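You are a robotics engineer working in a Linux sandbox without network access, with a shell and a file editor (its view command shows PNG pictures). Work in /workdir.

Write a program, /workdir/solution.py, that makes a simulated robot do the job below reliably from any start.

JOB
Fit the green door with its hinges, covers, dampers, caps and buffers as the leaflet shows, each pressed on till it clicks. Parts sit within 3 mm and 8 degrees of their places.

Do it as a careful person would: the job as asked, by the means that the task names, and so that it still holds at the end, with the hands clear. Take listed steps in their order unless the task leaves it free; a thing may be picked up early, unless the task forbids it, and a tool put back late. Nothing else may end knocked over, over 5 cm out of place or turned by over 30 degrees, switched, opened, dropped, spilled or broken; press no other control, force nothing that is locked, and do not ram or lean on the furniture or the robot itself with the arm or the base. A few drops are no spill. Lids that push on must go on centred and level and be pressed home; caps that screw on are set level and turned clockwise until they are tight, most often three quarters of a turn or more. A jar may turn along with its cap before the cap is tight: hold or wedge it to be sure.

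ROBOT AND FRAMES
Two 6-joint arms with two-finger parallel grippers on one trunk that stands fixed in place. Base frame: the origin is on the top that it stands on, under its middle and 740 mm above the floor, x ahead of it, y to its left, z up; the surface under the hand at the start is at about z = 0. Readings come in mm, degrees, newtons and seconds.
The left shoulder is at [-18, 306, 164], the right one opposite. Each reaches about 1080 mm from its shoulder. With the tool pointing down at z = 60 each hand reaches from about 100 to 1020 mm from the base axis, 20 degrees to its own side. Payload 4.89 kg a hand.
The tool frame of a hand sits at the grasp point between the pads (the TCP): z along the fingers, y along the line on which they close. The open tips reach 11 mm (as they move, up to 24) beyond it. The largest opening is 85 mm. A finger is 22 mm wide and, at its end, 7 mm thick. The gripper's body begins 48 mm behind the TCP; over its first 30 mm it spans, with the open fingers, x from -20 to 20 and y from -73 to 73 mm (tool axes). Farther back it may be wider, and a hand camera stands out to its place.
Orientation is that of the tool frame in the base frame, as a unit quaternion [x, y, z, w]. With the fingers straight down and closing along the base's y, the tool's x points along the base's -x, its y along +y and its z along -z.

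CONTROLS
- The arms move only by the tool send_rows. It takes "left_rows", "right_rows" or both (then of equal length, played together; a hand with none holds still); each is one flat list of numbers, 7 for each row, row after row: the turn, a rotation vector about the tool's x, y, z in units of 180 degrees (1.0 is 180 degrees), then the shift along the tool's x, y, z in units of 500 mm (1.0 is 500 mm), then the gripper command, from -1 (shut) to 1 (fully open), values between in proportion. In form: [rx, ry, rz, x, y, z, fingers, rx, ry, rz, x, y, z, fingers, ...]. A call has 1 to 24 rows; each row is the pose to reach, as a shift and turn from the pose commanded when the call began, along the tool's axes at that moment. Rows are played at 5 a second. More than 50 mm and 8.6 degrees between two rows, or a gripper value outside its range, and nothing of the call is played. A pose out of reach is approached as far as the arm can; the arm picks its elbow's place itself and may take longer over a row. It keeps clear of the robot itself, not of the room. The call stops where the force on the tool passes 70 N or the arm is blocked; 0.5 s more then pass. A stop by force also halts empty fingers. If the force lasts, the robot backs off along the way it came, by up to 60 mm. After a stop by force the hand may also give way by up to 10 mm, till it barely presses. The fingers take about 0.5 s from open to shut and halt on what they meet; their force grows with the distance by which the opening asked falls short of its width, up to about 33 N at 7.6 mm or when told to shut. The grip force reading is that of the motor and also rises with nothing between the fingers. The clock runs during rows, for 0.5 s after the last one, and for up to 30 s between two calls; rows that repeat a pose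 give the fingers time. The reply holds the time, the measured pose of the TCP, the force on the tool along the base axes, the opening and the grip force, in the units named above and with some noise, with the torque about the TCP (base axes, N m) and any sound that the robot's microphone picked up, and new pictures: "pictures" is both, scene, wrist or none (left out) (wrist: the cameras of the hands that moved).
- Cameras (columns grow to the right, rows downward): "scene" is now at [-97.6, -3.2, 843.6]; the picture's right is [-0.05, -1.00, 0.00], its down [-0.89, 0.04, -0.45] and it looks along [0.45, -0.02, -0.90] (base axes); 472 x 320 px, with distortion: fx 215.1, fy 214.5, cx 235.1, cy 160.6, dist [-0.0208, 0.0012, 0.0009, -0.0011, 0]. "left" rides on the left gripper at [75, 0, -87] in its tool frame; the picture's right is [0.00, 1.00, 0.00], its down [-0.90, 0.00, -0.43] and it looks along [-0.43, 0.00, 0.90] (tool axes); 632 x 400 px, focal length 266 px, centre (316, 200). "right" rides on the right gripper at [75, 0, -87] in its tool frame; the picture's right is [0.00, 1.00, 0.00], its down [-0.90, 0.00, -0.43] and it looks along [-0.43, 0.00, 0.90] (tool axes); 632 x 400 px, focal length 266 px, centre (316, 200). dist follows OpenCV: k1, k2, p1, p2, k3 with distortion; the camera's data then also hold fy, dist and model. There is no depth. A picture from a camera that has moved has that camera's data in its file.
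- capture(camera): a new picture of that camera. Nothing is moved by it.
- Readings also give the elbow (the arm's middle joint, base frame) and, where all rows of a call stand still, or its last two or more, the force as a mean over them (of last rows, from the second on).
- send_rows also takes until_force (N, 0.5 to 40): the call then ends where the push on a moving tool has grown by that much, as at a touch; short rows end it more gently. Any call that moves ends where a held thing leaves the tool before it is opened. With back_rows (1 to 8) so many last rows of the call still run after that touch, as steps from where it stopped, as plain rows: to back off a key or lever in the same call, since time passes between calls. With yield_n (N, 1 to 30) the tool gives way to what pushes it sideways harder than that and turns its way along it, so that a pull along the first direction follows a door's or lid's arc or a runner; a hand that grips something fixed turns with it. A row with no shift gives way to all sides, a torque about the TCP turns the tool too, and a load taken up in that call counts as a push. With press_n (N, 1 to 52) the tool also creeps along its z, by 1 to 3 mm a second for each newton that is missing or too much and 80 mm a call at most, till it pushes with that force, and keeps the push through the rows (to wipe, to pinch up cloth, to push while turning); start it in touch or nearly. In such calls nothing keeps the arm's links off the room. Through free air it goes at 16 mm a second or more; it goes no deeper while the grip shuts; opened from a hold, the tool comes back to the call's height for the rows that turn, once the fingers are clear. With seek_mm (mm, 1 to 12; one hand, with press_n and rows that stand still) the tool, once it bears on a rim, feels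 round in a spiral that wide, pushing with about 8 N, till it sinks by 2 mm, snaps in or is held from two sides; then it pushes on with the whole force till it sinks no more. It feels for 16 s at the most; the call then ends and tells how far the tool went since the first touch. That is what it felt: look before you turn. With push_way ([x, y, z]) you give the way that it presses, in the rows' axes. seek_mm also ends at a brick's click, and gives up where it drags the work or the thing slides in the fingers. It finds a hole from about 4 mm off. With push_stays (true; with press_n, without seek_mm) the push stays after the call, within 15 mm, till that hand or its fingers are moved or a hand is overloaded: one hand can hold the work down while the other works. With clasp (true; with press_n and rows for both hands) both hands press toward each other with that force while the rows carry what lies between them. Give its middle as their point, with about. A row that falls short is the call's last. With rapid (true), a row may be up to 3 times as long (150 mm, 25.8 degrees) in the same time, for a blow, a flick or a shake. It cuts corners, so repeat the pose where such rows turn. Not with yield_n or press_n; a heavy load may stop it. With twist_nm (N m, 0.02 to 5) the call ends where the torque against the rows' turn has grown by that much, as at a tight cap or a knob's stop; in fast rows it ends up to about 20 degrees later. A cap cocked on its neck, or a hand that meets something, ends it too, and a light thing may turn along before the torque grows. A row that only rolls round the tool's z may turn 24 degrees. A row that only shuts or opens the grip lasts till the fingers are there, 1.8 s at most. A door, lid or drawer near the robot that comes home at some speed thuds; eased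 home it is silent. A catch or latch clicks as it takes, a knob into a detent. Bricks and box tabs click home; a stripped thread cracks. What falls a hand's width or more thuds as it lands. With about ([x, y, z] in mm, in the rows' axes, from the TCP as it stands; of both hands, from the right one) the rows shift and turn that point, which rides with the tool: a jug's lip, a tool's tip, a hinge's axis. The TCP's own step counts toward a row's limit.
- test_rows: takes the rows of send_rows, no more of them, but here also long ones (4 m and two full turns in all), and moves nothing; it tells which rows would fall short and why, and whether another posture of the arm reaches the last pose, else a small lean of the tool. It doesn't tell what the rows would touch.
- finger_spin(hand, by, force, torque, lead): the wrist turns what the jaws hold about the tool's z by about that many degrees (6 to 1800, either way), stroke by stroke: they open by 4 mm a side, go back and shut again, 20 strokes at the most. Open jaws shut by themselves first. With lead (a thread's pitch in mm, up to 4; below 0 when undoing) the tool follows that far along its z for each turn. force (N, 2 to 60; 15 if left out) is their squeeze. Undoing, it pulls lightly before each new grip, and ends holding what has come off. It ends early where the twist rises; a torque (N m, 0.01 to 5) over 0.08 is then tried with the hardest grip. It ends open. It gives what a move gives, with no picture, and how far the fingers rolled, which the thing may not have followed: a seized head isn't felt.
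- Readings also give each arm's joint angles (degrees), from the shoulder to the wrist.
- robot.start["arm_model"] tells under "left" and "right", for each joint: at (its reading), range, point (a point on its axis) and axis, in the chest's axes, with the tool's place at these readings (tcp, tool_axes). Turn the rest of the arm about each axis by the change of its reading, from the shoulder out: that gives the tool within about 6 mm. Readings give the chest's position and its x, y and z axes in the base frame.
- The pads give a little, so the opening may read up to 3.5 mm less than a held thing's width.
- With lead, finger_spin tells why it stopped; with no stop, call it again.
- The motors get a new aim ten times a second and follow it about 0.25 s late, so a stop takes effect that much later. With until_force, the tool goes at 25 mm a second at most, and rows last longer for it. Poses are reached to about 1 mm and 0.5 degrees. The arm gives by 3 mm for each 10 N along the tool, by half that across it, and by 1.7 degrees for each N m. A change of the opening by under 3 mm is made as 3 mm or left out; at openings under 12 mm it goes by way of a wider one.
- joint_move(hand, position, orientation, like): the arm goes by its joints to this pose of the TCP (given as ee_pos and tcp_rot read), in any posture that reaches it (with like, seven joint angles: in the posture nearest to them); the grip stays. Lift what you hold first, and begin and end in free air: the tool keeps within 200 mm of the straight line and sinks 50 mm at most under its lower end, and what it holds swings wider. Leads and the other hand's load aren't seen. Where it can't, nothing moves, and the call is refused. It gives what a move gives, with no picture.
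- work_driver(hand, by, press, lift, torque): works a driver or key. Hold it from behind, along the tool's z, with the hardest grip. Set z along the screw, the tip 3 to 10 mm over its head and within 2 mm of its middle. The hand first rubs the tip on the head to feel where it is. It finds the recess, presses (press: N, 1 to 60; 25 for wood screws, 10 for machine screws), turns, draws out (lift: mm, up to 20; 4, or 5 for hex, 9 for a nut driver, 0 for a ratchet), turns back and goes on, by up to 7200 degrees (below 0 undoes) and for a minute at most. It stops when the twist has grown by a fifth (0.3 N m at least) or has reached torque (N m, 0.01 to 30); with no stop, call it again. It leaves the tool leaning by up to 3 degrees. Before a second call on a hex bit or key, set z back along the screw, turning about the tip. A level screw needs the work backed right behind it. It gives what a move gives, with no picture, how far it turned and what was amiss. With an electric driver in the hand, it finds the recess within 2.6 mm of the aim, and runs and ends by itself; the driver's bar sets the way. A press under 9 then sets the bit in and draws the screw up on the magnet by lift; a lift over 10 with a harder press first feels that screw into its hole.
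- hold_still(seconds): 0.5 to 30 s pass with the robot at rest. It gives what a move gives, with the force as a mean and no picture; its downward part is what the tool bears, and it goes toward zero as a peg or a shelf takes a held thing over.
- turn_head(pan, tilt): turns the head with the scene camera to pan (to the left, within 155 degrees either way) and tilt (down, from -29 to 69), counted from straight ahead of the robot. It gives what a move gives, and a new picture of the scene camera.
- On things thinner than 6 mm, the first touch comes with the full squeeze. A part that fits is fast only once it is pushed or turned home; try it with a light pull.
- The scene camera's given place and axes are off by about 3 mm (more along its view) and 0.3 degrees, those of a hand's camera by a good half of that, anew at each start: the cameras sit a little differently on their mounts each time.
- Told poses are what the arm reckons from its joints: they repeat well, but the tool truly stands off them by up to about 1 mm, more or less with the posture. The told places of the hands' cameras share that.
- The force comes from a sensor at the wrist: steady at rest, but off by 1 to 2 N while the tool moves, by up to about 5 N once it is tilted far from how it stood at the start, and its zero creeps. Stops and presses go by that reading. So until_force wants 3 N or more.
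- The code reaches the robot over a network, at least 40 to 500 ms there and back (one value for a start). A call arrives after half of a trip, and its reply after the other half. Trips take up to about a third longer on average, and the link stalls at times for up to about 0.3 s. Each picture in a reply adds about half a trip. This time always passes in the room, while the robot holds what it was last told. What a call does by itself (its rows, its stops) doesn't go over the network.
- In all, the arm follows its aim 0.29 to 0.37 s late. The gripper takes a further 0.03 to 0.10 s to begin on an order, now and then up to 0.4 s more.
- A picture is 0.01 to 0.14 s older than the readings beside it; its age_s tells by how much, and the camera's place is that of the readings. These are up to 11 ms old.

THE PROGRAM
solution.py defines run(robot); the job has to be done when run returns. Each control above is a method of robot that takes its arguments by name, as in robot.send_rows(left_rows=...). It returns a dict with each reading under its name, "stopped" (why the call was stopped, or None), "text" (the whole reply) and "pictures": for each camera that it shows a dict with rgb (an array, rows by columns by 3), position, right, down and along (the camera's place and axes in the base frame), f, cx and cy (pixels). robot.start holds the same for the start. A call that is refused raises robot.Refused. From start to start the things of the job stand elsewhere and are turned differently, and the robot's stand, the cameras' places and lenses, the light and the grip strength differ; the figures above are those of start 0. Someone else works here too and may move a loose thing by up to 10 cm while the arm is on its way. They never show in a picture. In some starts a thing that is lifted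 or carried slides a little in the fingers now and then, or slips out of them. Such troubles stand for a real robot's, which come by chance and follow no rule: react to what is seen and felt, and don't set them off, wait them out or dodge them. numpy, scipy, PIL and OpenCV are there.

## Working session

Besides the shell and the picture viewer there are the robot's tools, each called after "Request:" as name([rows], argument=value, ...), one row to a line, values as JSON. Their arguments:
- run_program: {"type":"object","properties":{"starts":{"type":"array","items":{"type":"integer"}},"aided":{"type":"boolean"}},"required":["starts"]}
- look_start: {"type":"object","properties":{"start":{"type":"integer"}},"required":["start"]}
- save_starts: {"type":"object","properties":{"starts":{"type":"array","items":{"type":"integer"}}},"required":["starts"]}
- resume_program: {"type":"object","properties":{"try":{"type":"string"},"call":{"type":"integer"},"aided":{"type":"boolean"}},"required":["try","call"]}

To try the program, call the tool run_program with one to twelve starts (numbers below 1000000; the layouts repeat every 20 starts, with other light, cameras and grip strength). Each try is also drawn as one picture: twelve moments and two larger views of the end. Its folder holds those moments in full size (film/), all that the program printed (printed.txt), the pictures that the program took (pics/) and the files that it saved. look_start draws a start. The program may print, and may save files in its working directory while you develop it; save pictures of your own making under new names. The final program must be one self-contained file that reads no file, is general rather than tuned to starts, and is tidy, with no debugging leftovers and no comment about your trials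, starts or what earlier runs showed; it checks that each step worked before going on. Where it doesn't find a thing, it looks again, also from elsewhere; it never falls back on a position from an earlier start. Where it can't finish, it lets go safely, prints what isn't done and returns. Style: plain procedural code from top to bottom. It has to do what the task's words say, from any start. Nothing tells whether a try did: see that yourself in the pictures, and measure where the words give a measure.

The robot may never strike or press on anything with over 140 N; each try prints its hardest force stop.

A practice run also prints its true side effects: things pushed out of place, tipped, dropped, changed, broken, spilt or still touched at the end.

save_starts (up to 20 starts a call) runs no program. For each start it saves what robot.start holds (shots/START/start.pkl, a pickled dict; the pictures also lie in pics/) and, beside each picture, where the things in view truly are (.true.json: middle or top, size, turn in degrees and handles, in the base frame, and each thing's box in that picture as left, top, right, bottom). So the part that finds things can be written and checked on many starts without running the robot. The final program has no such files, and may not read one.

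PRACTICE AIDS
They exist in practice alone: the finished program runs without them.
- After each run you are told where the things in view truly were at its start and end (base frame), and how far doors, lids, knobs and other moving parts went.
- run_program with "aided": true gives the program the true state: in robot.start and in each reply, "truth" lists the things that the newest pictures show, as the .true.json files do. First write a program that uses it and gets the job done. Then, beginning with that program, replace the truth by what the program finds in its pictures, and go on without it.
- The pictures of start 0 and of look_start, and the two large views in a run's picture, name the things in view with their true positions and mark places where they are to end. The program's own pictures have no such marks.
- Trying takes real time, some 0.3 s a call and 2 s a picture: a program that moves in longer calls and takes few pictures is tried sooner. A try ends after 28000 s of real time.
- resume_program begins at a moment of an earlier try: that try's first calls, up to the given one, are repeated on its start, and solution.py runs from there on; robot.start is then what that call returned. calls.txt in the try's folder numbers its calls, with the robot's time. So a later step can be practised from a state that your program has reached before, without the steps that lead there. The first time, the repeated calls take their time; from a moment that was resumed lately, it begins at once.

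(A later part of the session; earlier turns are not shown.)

View /workdir/runs/002_start1/pics/000_scene.png

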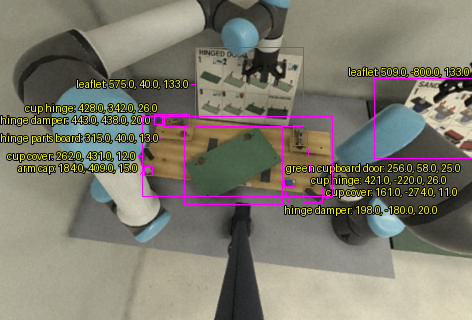

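View /workdir/runs/002_start1/pics/000_left.png

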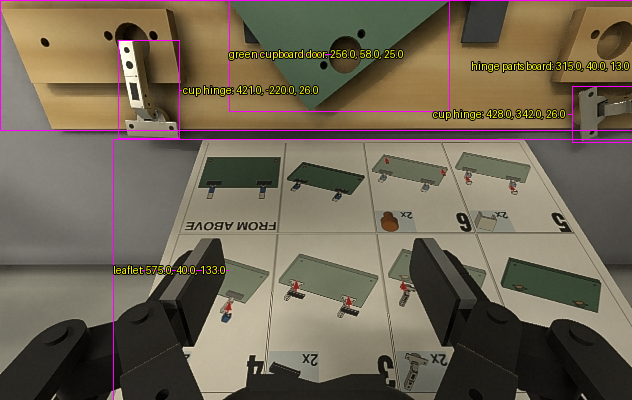

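```bash
cd /workdir; mkdir -p w; cat > w/sum.py <<'E'
import json,glob,pickle,numpy as np
from PIL import Image
for s in range(20):
    t=json.load(open(f'shots/{s}/pics/000_scene.true.json'))['things']
    st=pickle.load(open(f'shots/{s}/start.pkl','rb'))
    print('---',s,st['left_ee_pos'],st['right_ee_pos'],st['head pan, tilt'],st['chest position'])
    for o in t:
        print('  ',o['name'],o['centre'],o['size'],o['yaw'],o['tilt'],o['foot_top_z'],{k:v for k,v in o.items() if k not in('name','centre','size','yaw','tilt','foot_top_z','box')} or '')
E
python3 w/sum.py | cut -c1-150 | head -330
python3 - <<'E'
import pickle
from PIL import Image
import numpy as np
for g in range(2):
  W=Image.new('RGB',(3*640,4*360))
  for i in range(10):
    s=g*10+i
    st=pickle.load(open(f'/workdir/shots/{s}/start.pkl','rb'))
    im=Image.fromarray(st['pictures']['scene']['rgb']).crop((80,60,400,240)).resize((640,360),Image.LANCZOS)
    W.paste(im,((i%3)*640,(i//3)*360))
  W.save(f'/workdir/w/scenes{g}.png')
E
```

```text
--- 0 [474.1, -23.6, 262.1] [280.5, -760.4, 308.1] [-2.9, 63.5] [0.2, 0.2, 164.0]
   green cupboard door [329.0, -35.0, 25.0] [360.0, 190.0, 19.0] 91.0 0 [15.0, 34.0] 
   cup hinge [187.0, 265.0, 17.0] [62.0, 101.0, 36.0] 67.0 22 [-22.0, 56.0] 
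   cup hinge [489.0, -292.0, 26.0] [62.0, 101.0, 36.0] 91.0 3 [6.0, 47.0] 
   cup cover [273.0, 358.0, 13.0] [69.0, 23.0, 8.0] -137.0 0 [9.0, 17.0] 
   cup cover [315.0, -402.0, 12.0] [69.0, 23.0, 8.0] 145.0 6 [5.0, 19.0] 
   hinge damper [375.0, 283.0, 20.0] [23.0, 39.0, 21.0] -178.0 0 [9.0, 30.0] 
   hinge damper [188.0, -291.0, 12.0] [23.0, 39.0, 21.0] -28.0 90 [0.0, 23.0] 
   arm cap [475.0, 324.0, 15.0] [22.0, 30.0, 12.0] -91.0 0 [9.0, 21.0] 
   arm cap [228.0, -370.0, 15.0] [22.0, 30.0, 12.0] 169.0 0 [9.0, 21.0] 
   door buffer [478.0, -394.0, 16.0] [14.0, 14.0, 18.0] 90.0 93 [8.0, 24.0] 
   leaflet [625.0, -10.0, 133.0] [420.0, 193.0, 265.0] -90.0 0 [0.0, 265.0] 
   hinge parts board [365.0, -10.0, 13.0] [800.0, 300.0, 25.0] -90.0 0 [0.0, 25.0] 
   new rubber mount [293.0, -695.0, 28.0] [16.0, 16.0, 36.0] -90.0 0 [10.0, 46.0] 
   new rubber mount [248.0, -695.0, 28.0] [16.0, 16.0, 36.0] -90.0 0 [10.0, 46.0] 
   new rubber mount [203.0, -695.0, 28.0] [16.0, 16.0, 36.0] -90.0 0 [10.0, 46.0] 
   cracked rubber mount [293.0, -655.0, 28.0] [16.0, 16.0, 36.0] -90.0 0 [10.0, 46.0] 
--- 1 [474.1, -20.5, 267.8] [384.0, -579.0, 358.6] [6.6, 65.4] [0.1, -0.1, 163.8]
   green cupboard door [256.0, 58.0, 25.0] [360.0, 190.0, 19.0] -53.0 0 [15.0, 34.0] 
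   cup hinge [428.0, 342.0, 26.0] [62.0, 101.0, 36.0] 25.0 3 [6.0, 47.0] 
   cup hinge [421.0, -220.0, 26.0] [62.0, 101.0, 36.0] 87.0 4 [4.0, 47.0] 
   cup cover [262.0, 431.0, 12.0] [69.0, 23.0, 8.0] 46.0 4 [5.0, 19.0] 
   cup cover [161.0, -274.0, 11.0] [69.0, 23.0, 8.0] 60.0 13 [0.0, 22.0] 
   hinge damper [443.0, 438.0, 20.0] [23.0, 39.0, 21.0] 134.0 0 [9.0, 30.0] 
   hinge damper [198.0, -180.0, 20.0] [23.0, 39.0, 21.0] 13.0 0 [9.0, 30.0] 
   arm cap [184.0, 409.0, 15.0] [22.0, 30.0, 12.0] 130.0 0 [9.0, 21.0] 
   arm cap [245.0, -335.0, 15.0] [22.0, 30.0, 12.0] 46.0 0 [9.0, 21.0] 
   leaflet [575.0, 40.0, 133.0] [420.0, 193.0, 265.0] -90.0 0 [0.0, 265.0] 
   hinge parts board [315.0, 40.0, 13.0] [800.0, 300.0, 25.0] -90.0 0 [0.0, 25.0] 
   cracked rubber mount [243.0, -605.0, 28.0] [16.0, 16.0, 36.0] -90.0 0 [10.0, 46.0] 
   new rubber mount [243.0, -645.0, 28.0] [16.0, 16.0, 36.0] -90.0 0 [10.0, 46.0] 
   pad plate [345.0, -675.0, 5.0] [170.0, 58.0, 10.0] -90.0 0 [0.0, 10.0] 
   leaflet [509.0, -800.0, 133.0] [420.0, 193.0, 265.0] -90.0 0 [0.0, 265.0] 
   spares block [175.0, -625.0, 8.0] [80.0, 176.0, 16.0] -90.0 0 [0.0, 16.0] 
--- 2 [388.4, -7.4, 367.0] [519.8, -546.8, 263.4] [5.1, 61.9] [0.1, 0.0, 163.9]
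   green cupboard door [314.0, 52.0, 25.0] [360.0, 190.0, 19.0] 94.0 0 [15.0, 34.0] 
   cup hinge [193.0, 417.0, 16.0] [62.0, 101.0, 36.0] 145.0 33 [-27.0, 60.0] 
   cup hinge [279.0, -210.0, 22.0] [62.0, 101.0, 36.0] 101.0 16 [-10.0, 53.0] 
   cup cover [331.0, 477.0, 12.0] [69.0, 23.0, 8.0] -63.0 3 [6.0, 18.0] 
   cup cover [348.0, -303.0, 12.0] [69.0, 23.0, 8.0] -59.0 4 [5.0, 18.0] 
   hinge damper [484.0, 473.0, 20.0] [23.0, 39.0, 21.0] -117.0 0 [9.0, 30.0] 
   hinge damper [504.0, -246.0, 20.0] [23.0, 39.0, 21.0] 125.0 0 [9.0, 30.0] 
   arm cap [266.0, 293.0, 15.0] [22.0, 30.0, 12.0] -90.0 0 [9.0, 21.0] 
   arm cap [473.0, -316.0, 13.0] [22.0, 30.0, 12.0] -24.0 23 [0.0, 26.0] 
   door buffer [382.0, 432.0, 16.0] [14.0, 14.0, 18.0] -165.0 93 [8.0, 24.0] 
   door buffer [504.0, -79.0, 16.0] [14.0, 14.0, 18.0] 114.0 93 [8.0, 24.0] 
   leaflet [559.0, -750.0, 133.0] [420.0, 193.0, 265.0] -90.0 0 [0.0, 265.0] 
   pad plate [395.0, -625.0, 5.0] [170.0, 58.0, 10.0] -90.0 0 [0.0, 10.0] 
   hinge parts board [365.0, 90.0, 13.0] [800.0, 300.0, 25.0] -90.0 0 [0.0, 25.0] 
   leaflet [625.0, 90.0, 133.0] [420.0, 193.0, 265.0] -90.0 0 [0.0, 265.0] 
   spares block [225.0, -575.0, 8.0] [80.0, 176.0, 16.0] -90.0 0 [0.0, 16.0] 
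--- 3 [474.9, -2.0, 292.7] [508.1, -587.7, 314.9] [6.2, 61.0] [-0.2, 0.2, 164.0]
   green cupboard door [330.0, 90.0, 25.0] [360.0, 190.0, 19.0] -90.0 0 [15.0, 34.0] 
   cup hinge [530.0, 430.0, 19.0] [62.0, 101.0, 36.0] -87.0 24 [-18.0, 56.0] 
   cup hinge [350.0, -301.0, 15.0] [62.0, 101.0, 36.0] 18.0 9 [-10.0, 41.0] 
   cup cover [273.0, 478.0, 13.0] [69.0, 23.0, 8.0] 26.0 0 [9.0, 17.0] 
   cup cover [212.0, -149.0, 11.0] [69.0, 23.0, 8.0] 55.0 13 [0.0, 22.0] 
   hinge damper [317.0, 354.0, 20.0] [23.0, 39.0, 21.0] 89.0 0 [9.0, 30.0] 
   hinge damper [301.0, -179.0, 20.0] [23.0, 39.0, 21.0] -134.0 0 [9.0, 30.0] 
   arm cap [341.0, 443.0, 15.0] [22.0, 30.0, 12.0] 113.0 0 [9.0, 21.0] 
   arm cap [261.0, -249.0, 15.0] [22.0, 30.0, 12.0] -7.0 0 [9.0, 21.0] 
   door buffer [418.0, -170.0, 19.0] [14.0, 14.0, 18.0] 136.0 93 [11.0, 27.0] 
   leaflet [625.0, 90.0, 133.0] [420.0, 193.0, 265.0] -90.0 0 [0.0, 265.0] 
   leaflet [559.0, -750.0, 133.0] [420.0, 193.0, 265.0] -90.0 0 [0.0, 265.0] 
   hinge parts board [365.0, 90.0, 13.0] [800.0, 300.0, 25.0] -90.0 0 [0.0, 25.0] 
   pad plate [395.0, -625.0, 5.0] [170.0, 58.0, 10.0] -90.0 0 [0.0, 10.0] 
   spares block [225.0, -575.0, 8.0] [80.0, 176.0, 16.0] -90.0 0 [0.0, 16.0] 
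   new rubber mount [203.0, -595.0, 28.0] [16.0, 16.0, 36.0] -90.0 0 [10.0, 46.0] 
--- 4 [467.6, 82.8, 365.9] [502.0, -448.5, 331.0] [11.5, 62.6] [-0.0, 0.1, 163.9]
   green cupboard door [309.0, 162.0, 22.0] [360.0, 190.0, 19.0] -168.0 2 [9.0, 36.0] 
   cup hinge [387.0, 482.0, 22.0] [62.0, 101.0, 36.0] 153.0 8 [-3.0, 48.0] 
   cup hinge [479.0, -274.0, 26.0] [62.0, 101.0, 36.0] 129.0 4 [5.0, 47.0] 
   cup cover [511.0, 358.0, 12.0] [69.0, 23.0, 8.0] -48.0 6 [4.0, 19.0] 
   cup cover [246.0, -258.0, 13.0] [69.0, 23.0, 8.0] 50.0 0 [9.0, 17.0] 
   hinge damper [284.0, 464.0, 20.0] [23.0, 39.0, 21.0] 173.0 0 [9.0, 30.0] 
   hinge damper [301.0, -154.0, 20.0] [23.0, 39.0, 21.0] 144.0 0 [9.0, 30.0] 
   arm cap [314.0, 382.0, 15.0] [22.0, 30.0, 12.0] -22.0 0 [9.0, 21.0] 
   arm cap [232.0, -139.0, 15.0] [22.0, 30.0, 12.0] 103.0 0 [9.0, 21.0] 
   door buffer [524.0, 446.0, 7.0] [14.0, 14.0, 18.0] 17.0 93 [-3.0, 17.0] 
   leaflet [625.0, 90.0, 133.0] [420.0, 193.0, 265.0] -90.0 0 [0.0, 265.0] 
   hinge parts board [365.0, 90.0, 13.0] [800.0, 300.0, 25.0] -90.0 0 [0.0, 25.0] 
   pad plate [395.0, -625.0, 5.0] [170.0, 58.0, 10.0] -90.0 0 [0.0, 10.0] 
   leaflet [559.0, -750.0, 133.0] [420.0, 193.0, 265.0] -90.0 0 [0.0, 265.0] 
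--- 5 [458.4, 475.1, 310.8] [411.2, -381.4, 362.6] [10.3, 61.9] [-0.1, 0.1, 164.1]
   green cupboard door [293.0, 101.0, 25.0] [360.0, 190.0, 19.0] 97.0 0 [15.0, 34.0] 
   cup hinge [453.0, 348.0, 32.0] [62.0, 101.0, 36.0] -90.0 0 [14.0, 50.0] 
   cup hinge [453.0, -168.0, 32.0] [62.0, 101.0, 36.0] -90.0 0 [14.0, 50.0] 
   cup cover [280.0, 472.0, 13.0] [69.0, 23.0, 8.0] 159.0 0 [9.0, 17.0] 
   cup cover [501.0, -310.0, 11.0] [69.0, 23.0, 8.0] 148.0 15 [0.0, 23.0] 
   hinge damper [496.0, 418.0, 20.0] [23.0, 39.0, 21.0] -99.0 0 [9.0, 30.0] 
   hinge damper [364.0, -218.0, 20.0] [23.0, 39.0, 21.0] 66.0 0 [9.0, 30.0] 
   arm cap [359.0, 447.0, 15.0] [22.0, 30.0, 12.0] -175.0 0 [9.0, 21.0] 
   arm cap [344.0, -285.0, 15.0] [22.0, 30.0, 12.0] -132.0 0 [9.0, 21.0] 
   door buffer [471.0, 491.0, 16.0] [14.0, 14.0, 18.0] -10.0 93 [8.0, 24.0] 
   door buffer [257.0, -167.0, 16.0] [14.0, 14.0, 18.0] 130.0 93 [8.0, 24.0] 
   cracked rubber mount [292.0, -555.0, 28.0] [16.0, 16.0, 36.0] -90.0 0 [10.0, 46.0] 
   cracked rubber mount [247.0, -555.0, 28.0] [16.0, 16.0, 36.0] -90.0 0 [10.0, 46.0] 
   new rubber mount [292.0, -595.0, 28.0] [16.0, 16.0, 36.0] -90.0 0 [10.0, 46.0] 
   new rubber mount [247.0, -595.0, 28.0] [16.0, 16.0, 36.0] -90.0 0 [10.0, 46.0] 
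   cracked rubber mount [202.0, -555.0, 28.0] [16.0, 16.0, 36.0] -90.0 0 [10.0, 46.0] 
--- 6 [443.1, 487.7, 304.1] [579.9, -556.3, 273.8] [20.2, 57.2] [0.1, 0.0, 164.0]
   green cupboard door [306.0, 82.0, 22.0] [360.0, 190.0, 19.0] 6.0 2 [9.0, 35.0] 
   cup hinge [360.0, -204.0, 22.0] [62.0, 101.0, 36.0] -169.0 16 [-10.0, 54.0] 
   cup cover [501.0, 444.0, 12.0] [69.0, 23.0, 8.0] 179.0 3 [6.0, 17.0] 
   cup cover [221.0, -214.0, 12.0] [69.0, 23.0, 8.0] 180.0 2 [7.0, 17.0] 
   hinge damper [335.0, 379.0, 20.0] [23.0, 39.0, 21.0] 28.0 0 [9.0, 30.0] 
   hinge damper [275.0, -266.0, 20.0] [23.0, 39.0, 21.0] 146.0 0 [9.0, 30.0] 
   arm cap [516.0, 346.0, 12.0] [22.0, 30.0, 12.0] 89.0 26 [0.0, 24.0] 
   arm cap [217.0, -114.0, 15.0] [22.0, 30.0, 12.0] 134.0 0 [9.0, 21.0] 
   door buffer [474.0, 391.0, 16.0] [14.0, 14.0, 18.0] 9.0 93 [9.0, 23.0] 
   leaflet [559.0, -750.0, 133.0] [420.0, 193.0, 265.0] -90.0 0 [0.0, 265.0] 
   pad plate [395.0, -625.0, 5.0] [170.0, 58.0, 10.0] -90.0 0 [0.0, 10.0] 
   new rubber mount [248.0, -595.0, 28.0] [16.0, 16.0, 36.0] -90.0 0 [10.0, 46.0] 
   spares block [225.0, -575.0, 8.0] [80.0, 176.0, 16.0] -90.0 0 [0.0, 16.0] 
--- 7 [474.6, -19.2, 290.9] [470.2, -624.3, 339.5] [-6.2, 63.8] [-0.1, 0.1, 164.0]
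   green cupboard door [305.0, -11.0, 25.0] [360.0, 190.0, 19.0] -112.0 0 [15.0, 34.0] 
   cup hinge [189.0, 272.0, 18.0] [62.0, 101.0, 36.0] 65.0 23 [-22.0, 57.0] 
   cup hinge [487.0, -393.0, 19.0] [62.0, 101.0, 36.0] 179.0 24 [-18.0, 56.0] 
   cup cover [321.0, 343.0, 13.0] [69.0, 23.0, 8.0] 113.0 0 [9.0, 17.0] 
   cup cover [254.0, -231.0, 13.0] [69.0, 23.0, 8.0] -32.0 0 [9.0, 17.0] 
   hinge damper [476.0, 348.0, 20.0] [23.0, 39.0, 21.0] -47.0 0 [9.0, 30.0] 
   hinge damper [291.0, -315.0, 20.0] [23.0, 39.0, 21.0] -178.0 0 [9.0, 30.0] 
   arm cap [236.0, 357.0, 15.0] [22.0, 30.0, 12.0] 61.0 0 [9.0, 21.0] 
   arm cap [363.0, -337.0, 15.0] [22.0, 30.0, 12.0] 59.0 0 [9.0, 21.0] 
   door buffer [345.0, 252.0, 16.0] [14.0, 14.0, 18.0] -25.0 93 [8.0, 24.0] 
   door buffer [531.0, -262.0, 7.0] [14.0, 14.0, 18.0] -30.0 93 [-1.0, 15.0] 
   leaflet [625.0, -10.0, 133.0] [420.0, 193.0, 265.0] -90.0 0 [0.0, 265.0] 
   hinge parts board [365.0, -10.0, 13.0] [800.0, 300.0, 25.0] -90.0 0 [0.0, 25.0] 
   leaflet [559.0, -850.0, 133.0] [420.0, 193.0, 265.0] -90.0 0 [0.0, 265.0] 
   pad plate [395.0, -725.0, 5.0] [170.0, 58.0, 10.0] -90.0 0 [0.0, 10.0] 
   cracked rubber mount [293.0, -655.0, 28.0] [16.0, 16.0, 36.0] -90.0 0 [10.0, 46.0] 
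--- 8 [388.4, 4.4, 359.6] [479.2, -485.6, 297.7] [15.4, 67.4] [0.0, 0.1, 163.9]
   green cupboard door [280.0, 90.0, 25.0] [360.0, 190.0, 19.0] -90.0 0 [15.0, 34.0] 
   cup hinge [296.0, 338.0, 22.0] [62.0, 101.0, 36.0] -156.0 16 [-10.0, 53.0] 
   cup hinge [416.0, -283.0, 26.0] [62.0, 101.0, 36.0] 86.0 3 [6.0, 47.0] 
   cup cover [224.0, 477.0, 12.0] [69.0, 23.0, 8.0] 94.0 2 [6.0, 17.0] 
   cup cover [295.0, -166.0, 13.0] [69.0, 23.0, 8.0] 105.0 0 [9.0, 17.0] 
   hinge damper [281.0, 467.0, 20.0] [23.0, 39.0, 21.0] 139.0 0 [9.0, 30.0] 
   hinge damper [146.0, -253.0, 20.0] [23.0, 39.0, 21.0] 105.0 90 [0.0, 39.0] 
   arm cap [173.0, 390.0, 15.0] [22.0, 30.0, 12.0] -51.0 0 [9.0, 21.0] 
   arm cap [238.0, -263.0, 15.0] [22.0, 30.0, 12.0] -148.0 0 [9.0, 21.0] 
   leaflet [575.0, 90.0, 133.0] [420.0, 193.0, 265.0] -90.0 0 [0.0, 265.0] 
   leaflet [509.0, -750.0, 133.0] [420.0, 193.0, 265.0] -90.0 0 [0.0, 265.0] 
   pad plate [345.0, -625.0, 5.0] [170.0, 58.0, 10.0] -90.0 0 [0.0, 10.0] 
   hinge parts board [315.0, 90.0, 13.0] [800.0, 300.0, 25.0] -90.0 0 [0.0, 25.0] 
--- 9 [456.5, 423.8, 310.6] [449.9, -510.5, 325.6] [0.8, 62.2] [-0.0, -0.0, 163.9]
   green cupboard door [301.0, 5.0, 25.0] [360.0, 190.0, 19.0] -80.0 0 [15.0, 34.0] 
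   cup hinge [453.0, 298.0, 32.0] [62.0, 101.0, 36.0] -90.0 0 [14.0, 50.0] 
   cup hinge [405.0, -286.0, 32.0] [62.0, 101.0, 36.0] -100.0 0 [14.0, 50.0] 
   cup cover [292.0, 340.0, 13.0] [69.0, 23.0, 8.0] -100.0 0 [9.0, 17.0] 
   cup cover [234.0, -312.0, 13.0] [69.0, 23.0, 8.0] -54.0 0 [9.0, 17.0] 
   hinge damper [351.0, 309.0, 20.0] [23.0, 39.0, 21.0] 135.0 0 [9.0, 30.0] 
   hinge damper [298.0, -261.0, 20.0] [23.0, 39.0, 21.0] 102.0 0 [9.0, 30.0] 
   arm cap [359.0, -365.0, 13.0] [22.0, 30.0, 12.0] 7.0 27 [0.0, 26.0] 
   cracked rubber mount [293.0, -605.0, 28.0] [16.0, 16.0, 36.0] -90.0 0 [10.0, 46.0] 
   new rubber mount [293.0, -645.0, 28.0] [16.0, 16.0, 36.0] -90.0 0 [10.0, 46.0] 
   pad plate [395.0, -675.0, 5.0] [170.0, 58.0, 10.0] -90.0 0 [0.0, 10.0] 
   leaflet [559.0, -800.0, 133.0] [420.0, 193.0, 265.0] -90.0 0 [0.0, 265.0] 
   spares block [225.0, -625.0, 8.0] [80.0, 176.0, 16.0] -90.0 0 [0.0, 16.0] 
--- 10 [474.6, -15.0, 291.7] [352.3, -486.2, 317.3] [-0.1, 66.7] [-0.0, -0.0, 164.0]
   green cupboard door [248.0, -1.0, 22.0] [360.0, 190.0, 19.0] 175.0 2 [9.0, 34.0] 
   cup hinge [257.0, 307.0, 24.0] [62.0, 101.0, 36.0] 12.0 10 [-3.0, 51.0] 
   cup hinge [403.0, -268.0, 32.0] [62.0, 101.0, 36.0] -90.0 0 [14.0, 50.0] 
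   cup cover [246.0, 376.0, 13.0] [69.0, 23.0, 8.0] 139.0 0 [9.0, 17.0] 
   cup cover [198.0, -353.0, 13.0] [69.0, 23.0, 8.0] 44.0 0 [9.0, 17.0] 
   hinge damper [384.0, 408.0, 12.0] [23.0, 39.0, 21.0] -106.0 90 [0.0, 23.0] 
   hinge damper [284.0, -296.0, 20.0] [23.0, 39.0, 21.0] -138.0 0 [9.0, 30.0] 
   arm cap [456.0, 357.0, 15.0] [22.0, 30.0, 12.0] -112.0 0 [9.0, 21.0] 
   arm cap [280.0, -358.0, 15.0] [22.0, 30.0, 12.0] -105.0 0 [9.0, 21.0] 
   door buffer [422.0, -348.0, 16.0] [14.0, 14.0, 18.0] 136.0 93 [8.0, 24.0] 
   leaflet [575.0, -10.0, 133.0] [420.0, 193.0, 265.0] -90.0 0 [0.0, 265.0] 
   hinge parts board [315.0, -10.0, 13.0] [800.0, 300.0, 25.0] -90.0 0 [0.0, 25.0] 
   cracked rubber mount [243.0, -655.0, 28.0] [16.0, 16.0, 36.0] -90.0 0 [10.0, 46.0] 
   cracked rubber mount [198.0, -655.0, 28.0] [16.0, 16.0, 36.0] -90.0 0 [10.0, 46.0] 
   new rubber mount [243.0, -695.0, 28.0] [16.0, 16.0, 36.0] -90.0 0 [10.0, 46.0] 
   new rubber mount [198.0, -695.0, 28.0] [16.0, 16.0, 36.0] -90.0 0 [10.0, 46.0] 
--- 11 [474.6, -17.3, 263.2] [338.7, -447.8, 362.0] [-2.5, 67.1] [-0.1, 0.0, 164.0]
   green cupboard door [257.0, 41.0, 22.0] [360.0, 190.0, 19.0] -166.0 2 [9.0, 36.0] 
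   cup hinge [407.0, 291.0, 26.0] [62.0, 101.0, 36.0] 110.0 3 [5.0, 47.0] 
   cup hinge [400.0, -256.0, 32.0] [62.0, 101.0, 36.0] -90.0 0 [14.0, 50.0] 
   cup cover [163.0, 322.0, 11.0] [69.0, 23.0, 8.0] -119.0 16 [0.0, 23.0] 
   cup cover [192.0, -236.0, 13.0] [69.0, 23.0, 8.0] -15.0 0 [9.0, 17.0] 
   hinge damper [470.0, 391.0, 14.0] [23.0, 39.0, 21.0] -167.0 26 [0.0, 29.0] 
   hinge damper [209.0, -359.0, 20.0] [23.0, 39.0, 21.0] 127.0 0 [9.0, 30.0] 
   arm cap [256.0, 382.0, 15.0] [22.0, 30.0, 12.0] 159.0 0 [9.0, 21.0] 
   arm cap [317.0, -366.0, 15.0] [22.0, 30.0, 12.0] -147.0 0 [9.0, 21.0] 
   leaflet [575.0, -10.0, 133.0] [420.0, 193.0, 265.0] -90.0 0 [0.0, 265.0] 
   hinge parts board [313.0, 2.0, 13.0] [800.0, 300.0, 25.0] -90.0 0 [0.0, 25.0] 
   cracked rubber mount [243.0, -655.0, 28.0] [16.0, 16.0, 36.0] -90.0 0 [10.0, 46.0] 
   cracked rubber mount [198.0, -655.0, 28.0] [16.0, 16.0, 36.0] -90.0 0 [10.0, 46.0] 
   new rubber mount [243.0, -695.0, 28.0] [16.0, 16.0, 36.0] -90.0 0 [10.0, 46.0] 
   cracked rubber mount [153.0, -655.0, 28.0] [16.0, 16.0, 36.0] -90.0 0 [10.0, 46.0] 
   new rubber mount [198.0, -695.0, 28.0] [16.0, 16.0, 36.0] -90.0 0 [10.0, 46.0] 
--- 12 [386.0, -43.4, 337.8] [459.5, -516.1, 347.0] [10.7, 61.1] [-0.1, -0.0, 164.0]
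   green cupboard door [414.0, 38.0, 25.0] [360.0, 190.0, 19.0] -91.0 0 [15.0, 34.0] 
   cup hinge [494.0, 370.0, 22.0] [62.0, 101.0, 36.0] 169.0 16 [-10.0, 53.0] 
   cup hinge [520.0, -285.0, 19.0] [62.0, 101.0, 36.0] -129.0 24 [-18.0, 56.0] 
   cup cover [229.0, 306.0, 13.0] [69.0, 23.0, 8.0] -113.0 0 [9.0, 17.0] 
   cup cover [368.0, -366.0, 10.0] [69.0, 23.0, 8.0] -90.0 10 [0.0, 21.0] 
   hinge damper [316.0, 269.0, 20.0] [23.0, 39.0, 21.0] 163.0 0 [9.0, 30.0] 
   hinge damper [313.0, -235.0, 20.0] [23.0, 39.0, 21.0] -4.0 0 [9.0, 30.0] 
   arm cap [356.0, 412.0, 15.0] [22.0, 30.0, 12.0] 138.0 0 [9.0, 21.0] 
   arm cap [231.0, -300.0, 15.0] [22.0, 30.0, 12.0] 139.0 0 [9.0, 21.0] 
   door buffer [282.0, -164.0, 16.0] [14.0, 14.0, 18.0] -48.0 93 [8.0, 24.0] 
   hinge parts board [365.0, 40.0, 13.0] [800.0, 300.0, 25.0] -90.0 0 [0.0, 25.0] 
   leaflet [625.0, 40.0, 133.0] [420.0, 193.0, 265.0] -90.0 0 [0.0, 265.0] 
   pad plate [395.0, -675.0, 5.0] [170.0, 58.0, 10.0] -90.0 0 [0.0, 10.0] 
   leaflet [559.0, -800.0, 133.0] [420.0, 193.0, 265.0] -90.0 0 [0.0, 265.0] 
   spares block [225.0, -625.0, 8.0] [80.0, 176.0, 16.0] -90.0 0 [0.0, 16.0] 
--- 13 [474.1, -12.2, 261.8] [409.1, -473.2, 356.5] [0.8, 62.7] [-0.1, -0.1, 163.9]
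   green cupboard door [297.0, 36.0, 25.0] [360.0, 190.0, 19.0] 123.0 0 [15.0, 34.0] 
   cup hinge [252.0, 402.0, 24.0] [62.0, 101.0, 36.0] -116.0 11 [-5.0, 52.0] 
   cup hinge [240.0, -303.0, 22.0] [62.0, 101.0, 36.0] 148.0 17 [-11.0, 55.0] 
   cup cover [264.0, 349.0, 13.0] [69.0, 23.0, 8.0] 71.0 0 [9.0, 17.0] 
   cup cover [267.0, -342.0, 12.0] [69.0, 23.0, 8.0] -88.0 2 [7.0, 17.0] 
   hinge damper [311.0, 275.0, 20.0] [23.0, 39.0, 21.0] 29.0 0 [9.0, 30.0] 
   hinge damper [533.0, -297.0, 13.0] [23.0, 39.0, 21.0] 108.0 50 [-8.0, 35.0] 
   arm cap [514.0, 386.0, 15.0] [22.0, 30.0, 12.0] 85.0 0 [9.0, 21.0] 
   arm cap [353.0, -358.0, 15.0] [22.0, 30.0, 12.0] 151.0 0 [9.0, 21.0] 
   door buffer [325.0, -313.0, 16.0] [14.0, 14.0, 18.0] 145.0 93 [8.0, 24.0] 
   leaflet [625.0, 40.0, 133.0] [420.0, 193.0, 265.0] -90.0 0 [0.0, 265.0] 
   hinge parts board [365.0, 40.0, 13.0] [800.0, 300.0, 25.0] -90.0 0 [0.0, 25.0] 
   cracked rubber mount [293.0, -605.0, 28.0] [16.0, 16.0, 36.0] -90.0 0 [10.0, 46.0] 
   new rubber mount [293.0, -645.0, 28.0] [16.0, 16.0, 36.0] -90.0 0 [10.0, 46.0] 
   cracked rubber mount [248.0, -605.0, 28.0] [16.0, 16.0, 36.0] -90.0 0 [10.0, 46.0] 
   new rubber mount [248.0, -645.0, 28.0] [16.0, 16.0, 36.0] -90.0 0 [10.0, 46.0] 
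--- 14 [469.0, 72.7, 367.1] [437.2, -479.7, 360.3] [3.5, 58.3] [-0.0, -0.1, 163.9]
   green cupboard door [357.0, 119.0, 25.0] [360.0, 190.0, 19.0] 93.0 0 [15.0, 34.0] 
   cup hinge [451.0, 350.0, 32.0] [62.0, 101.0, 36.0] -90.0 0 [14.0, 50.0] 
   cup hinge [528.0, -254.0, 19.0] [62.0, 101.0, 36.0] -106.0 24 [-18.0, 56.0] 
   cup cover [254.0, 389.0, 13.0] [69.0, 23.0, 8.0] -147.0 0 [9.0, 17.0] 
   cup cover [288.0, -255.0, 13.0] [69.0, 23.0, 8.0] 69.0 0 [9.0, 17.0] 
   hinge damper [330.0, 436.0, 20.0] [23.0, 39.0, 21.0] 150.0 0 [9.0, 30.0] 
   hinge damper [274.0, -152.0, 20.0] [23.0, 39.0, 21.0] 104.0 0 [9.0, 30.0] 
   arm cap [280.0, 446.0, 15.0] [22.0, 30.0, 12.0] 76.0 0 [9.0, 21.0] 
   arm cap [348.0, -305.0, 15.0] [22.0, 30.0, 12.0] -13.0 0 [9.0, 21.0] 
   door buffer [374.0, -147.0, 16.0] [14.0, 14.0, 18.0] -1.0 93 [8.0, 24.0] 
   leaflet [625.0, 90.0, 133.0] [420.0, 193.0, 265.0] -90.0 0 [0.0, 265.0] 
   cracked rubber mount [293.0, -555.0, 28.0] [16.0, 16.0, 36.0] -90.0 0 [10.0, 46.0] 
   hinge parts board [364.0, 92.0, 13.0] [800.0, 300.0, 25.0] -90.0 0 [0.0, 25.0] 
   new rubber mount [293.0, -595.0, 28.0] [16.0, 16.0, 36.0] -90.0 0 [10.0, 46.0] 
   pad plate [395.0, -625.0, 5.0] [170.0, 58.0, 10.0] -90.0 0 [0.0, 10.0] 
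   leaflet [559.0, -750.0, 133.0] [420.0, 193.0, 265.0] -90.0 0 [0.0, 265.0] 
--- 15 [388.1, -8.3, 358.8] [494.9, -520.5, 350.7] [8.0, 61.3] [0.1, 0.0, 164.0]
   green cupboard door [330.0, 90.0, 25.0] [360.0, 190.0, 19.0] -90.0 0 [15.0, 34.0] 
   cup hinge [453.0, 348.0, 32.0] [62.0, 101.0, 36.0] -90.0 0 [14.0, 50.0] 
   cup hinge [320.0, -335.0, 13.0] [62.0, 101.0, 36.0] 102.0 17 [-21.0, 47.0] 
   cup cover [281.0, 478.0, 13.0] [69.0, 23.0, 8.0] 176.0 0 [9.0, 17.0] 
   cup cover [507.0, -284.0, 12.0] [69.0, 23.0, 8.0] -154.0 3 [6.0, 18.0] 
   hinge damper [543.0, 422.0, 12.0] [23.0, 39.0, 21.0] -30.0 90 [0.0, 23.0] 
   hinge damper [193.0, -128.0, 12.0] [23.0, 39.0, 21.0] 168.0 90 [0.0, 23.0] 
   arm cap [301.0, 356.0, 15.0] [22.0, 30.0, 12.0] -4.0 0 [9.0, 21.0] 
   arm cap [498.0, -142.0, 15.0] [22.0, 30.0, 12.0] -145.0 0 [9.0, 21.0] 
   leaflet [559.0, -750.0, 133.0] [420.0, 193.0, 265.0] -90.0 0 [0.0, 265.0] 
   hinge parts board [365.0, 90.0, 13.0] [800.0, 300.0, 25.0] -90.0 0 [0.0, 25.0] 
   leaflet [627.0, 91.0, 133.0] [420.0, 193.0, 265.0] -90.0 0 [0.0, 265.0] 
   pad plate [395.0, -625.0, 5.0] [170.0, 58.0, 10.0] -90.0 0 [0.0, 10.0] 
   spares block [225.0, -575.0, 8.0] [80.0, 176.0, 16.0] -90.0 0 [0.0, 16.0] 
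--- 16 [590.3, 197.2, 269.9] [469.3, -307.1, 320.1] [22.3, 56.5] [-0.1, 0.1, 164.0]
   green cupboard door [326.0, 183.0, 22.0] [360.0, 190.0, 19.0] 7.0 2 [9.0, 36.0] 
   cup hinge [531.0, 479.0, 17.0] [62.0, 101.0, 36.0] -21.0 36 [-28.0, 62.0] 
   cup hinge [255.0, -253.0, 22.0] [62.0, 101.0, 36.0] -73.0 16 [-10.0, 53.0] 
   cup cover [295.0, -158.0, 13.0] [69.0, 23.0, 8.0] 172.0 0 [9.0, 17.0] 
   hinge damper [224.0, 334.0, 20.0] [23.0, 39.0, 21.0] 10.0 0 [9.0, 30.0] 
   hinge damper [494.0, -199.0, 20.0] [23.0, 39.0, 21.0] -58.0 0 [9.0, 30.0] 
   arm cap [213.0, -97.0, 10.0] [22.0, 30.0, 12.0] -23.0 26 [0.0, 21.0] 
   door buffer [505.0, 3.0, 16.0] [14.0, 14.0, 18.0] 28.0 93 [8.0, 24.0] 
   leaflet [625.0, 90.0, 133.0] [420.0, 193.0, 265.0] -90.0 0 [0.0, 265.0] 
   hinge parts board [365.0, 90.0, 13.0] [800.0, 300.0, 25.0] -90.0 0 [0.0, 25.0] 
   cracked rubber mount [293.0, -555.0, 28.0] [16.0, 16.0, 36.0] -90.0 0 [10.0, 46.0] 
   cracked rubber mount [248.0, -555.0, 28.0] [16.0, 16.0, 36.0] -90.0 0 [10.0, 46.0] 
   new rubber mount [293.0, -595.0, 28.0] [16.0, 16.0, 36.0] -90.0 0 [10.0, 46.0] 
--- 17 [387.1, -33.2, 361.4] [410.7, -476.9, 342.2] [4.1, 63.5] [0.0, 0.1, 163.9]
   green cupboard door [303.0, 60.0, 22.0] [360.0, 190.0, 19.0] 173.0 2 [9.0, 36.0] 
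   cup hinge [192.0, 261.0, 16.0] [62.0, 101.0, 36.0] 146.0 31 [-27.0, 58.0] 
   cup hinge [268.0, -202.0, 22.0] [62.0, 101.0, 36.0] -116.0 16 [-10.0, 53.0] 
   cup cover [228.0, 229.0, 13.0] [69.0, 23.0, 8.0] -122.0 0 [9.0, 17.0] 
   cup cover [225.0, -280.0, 12.0] [69.0, 23.0, 8.0] 18.0 3 [6.0, 18.0] 
   hinge damper [346.0, 266.0, 20.0] [23.0, 39.0, 21.0] -117.0 0 [9.0, 30.0] 
   hinge damper [297.0, -317.0, 20.0] [23.0, 39.0, 21.0] -68.0 0 [9.0, 30.0] 
   arm cap [521.0, 255.0, 10.0] [22.0, 30.0, 12.0] -165.0 26 [0.0, 21.0] 
   arm cap [501.0, -343.0, 15.0] [22.0, 30.0, 12.0] -11.0 0 [9.0, 21.0] 
   door buffer [282.0, 352.0, 16.0] [14.0, 14.0, 18.0] 96.0 93 [8.0, 24.0] 
   door buffer [298.0, -362.0, 16.0] [14.0, 14.0, 18.0] -178.0 93 [8.0, 24.0] 
   hinge parts board [365.0, -10.0, 13.0] [800.0, 300.0, 25.0] -90.0 0 [0.0, 25.0] 
   leaflet [625.0, -10.0, 133.0] [420.0, 193.0, 265.0] -90.0 0 [0.0, 265.0] 
   cracked rubber mount [293.0, -655.0, 28.0] [16.0, 16.0, 36.0] -90.0 0 [10.0, 46.0] 
   new rubber mount [293.0, -695.0, 28.0] [16.0, 16.0, 36.0] -90.0 0 [10.0, 46.0] 
   pad plate [395.0, -725.0, 5.0] [170.0, 58.0, 10.0] -90.0 0 [0.0, 10.0] 
--- 18 [475.0, 0.7, 292.3] [520.3, -585.6, 356.1] [6.3, 60.6] [-0.0, -0.0, 164.0]
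   green cupboard door [296.0, 106.0, 25.0] [360.0, 190.0, 19.0] -41.0 0 [15.0, 34.0] 
   cup hinge [459.0, 370.0, 26.0] [62.0, 101.0, 36.0] 111.0 4 [4.0, 48.0] 
   cup hinge [201.0, -192.0, 19.0] [62.0, 101.0, 36.0] 73.0 24 [-18.0, 56.0] 
   cup cover [270.0, 360.0, 13.0] [69.0, 23.0, 8.0] -90.0 0 [9.0, 17.0] 
   cup cover [292.0, -315.0, 11.0] [69.0, 23.0, 8.0] -18.0 15 [0.0, 21.0] 
   hinge damper [256.0, 426.0, 20.0] [23.0, 39.0, 21.0] -115.0 0 [9.0, 30.0] 
   hinge damper [333.0, -178.0, 20.0] [23.0, 39.0, 21.0] -111.0 0 [9.0, 30.0] 
   arm cap [514.0, 449.0, 10.0] [22.0, 30.0, 12.0] 5.0 26 [0.0, 21.0] 
   arm cap [509.0, -152.0, 15.0] [22.0, 30.0, 12.0] 43.0 0 [9.0, 21.0] 
   leaflet [625.0, 90.0, 133.0] [420.0, 193.0, 265.0] -90.0 0 [0.0, 265.0] 
   hinge parts board [365.0, 90.0, 13.0] [800.0, 300.0, 25.0] -90.0 0 [0.0, 25.0] 
   leaflet [559.0, -750.0, 133.0] [420.0, 193.0, 265.0] -90.0 0 [0.0, 265.0] 
   pad plate [395.0, -625.0, 5.0] [170.0, 58.0, 10.0] -90.0 0 [0.0, 10.0] 
--- 19 [474.8, 6.3, 264.4] [517.0, -620.9, 342.4] [11.1, 59.6] [0.0, -0.1, 164.1]
   green cupboard door [332.0, 80.0, 25.0] [360.0, 190.0, 19.0] 87.0 0 [15.0, 34.0] 
   cup hinge [501.0, 432.0, 15.0] [62.0, 101.0, 36.0] 60.0 9 [-10.0, 41.0] 
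   cup hinge [516.0, -201.0, 17.0] [62.0, 101.0, 36.0] -59.0 24 [-23.0, 58.0] 
   cup cover [237.0, 361.0, 13.0] [69.0, 23.0, 8.0] -125.0 0 [9.0, 17.0] 
   cup cover [323.0, -183.0, 13.0] [69.0, 23.0, 8.0] 152.0 0 [9.0, 17.0] 
   hinge damper [257.0, 467.0, 20.0] [23.0, 39.0, 21.0] 23.0 0 [9.0, 30.0] 
   hinge damper [253.0, -256.0, 20.0] [23.0, 39.0, 21.0] 102.0 0 [9.0, 30.0] 
   arm cap [317.0, 392.0, 15.0] [22.0, 30.0, 12.0] 27.0 0 [9.0, 21.0] 
   arm cap [332.0, -274.0, 15.0] [22.0, 30.0, 12.0] 158.0 0 [9.0, 21.0] 
   door buffer [340.0, -234.0, 16.0] [14.0, 14.0, 18.0] 103.0 93 [6.0, 26.0] 
   leaflet [625.0, 90.0, 133.0] [420.0, 193.0, 265.0] -90.0 0 [0.0, 265.0] 
   leaflet [559.0, -750.0, 133.0] [420.0, 193.0, 265.0] -90.0 0 [0.0, 265.0] 
   hinge parts board [347.0, 105.0, 13.0] [800.0, 300.0, 25.0] -91.0 0 [0.0, 25.0] 
   pad plate [395.0, -625.0, 5.0] [170.0, 58.0, 10.0] -90.0 0 [0.0, 10.0] 
   new rubber mount [248.0, -595.0, 28.0] [16.0, 16.0, 36.0] -90.0 0 [10.0, 46.0] 
   new rubber mount [203.0, -595.0, 28.0] [16.0, 16.0, 36.0] -90.0 0 [10.0, 46.0] 
```

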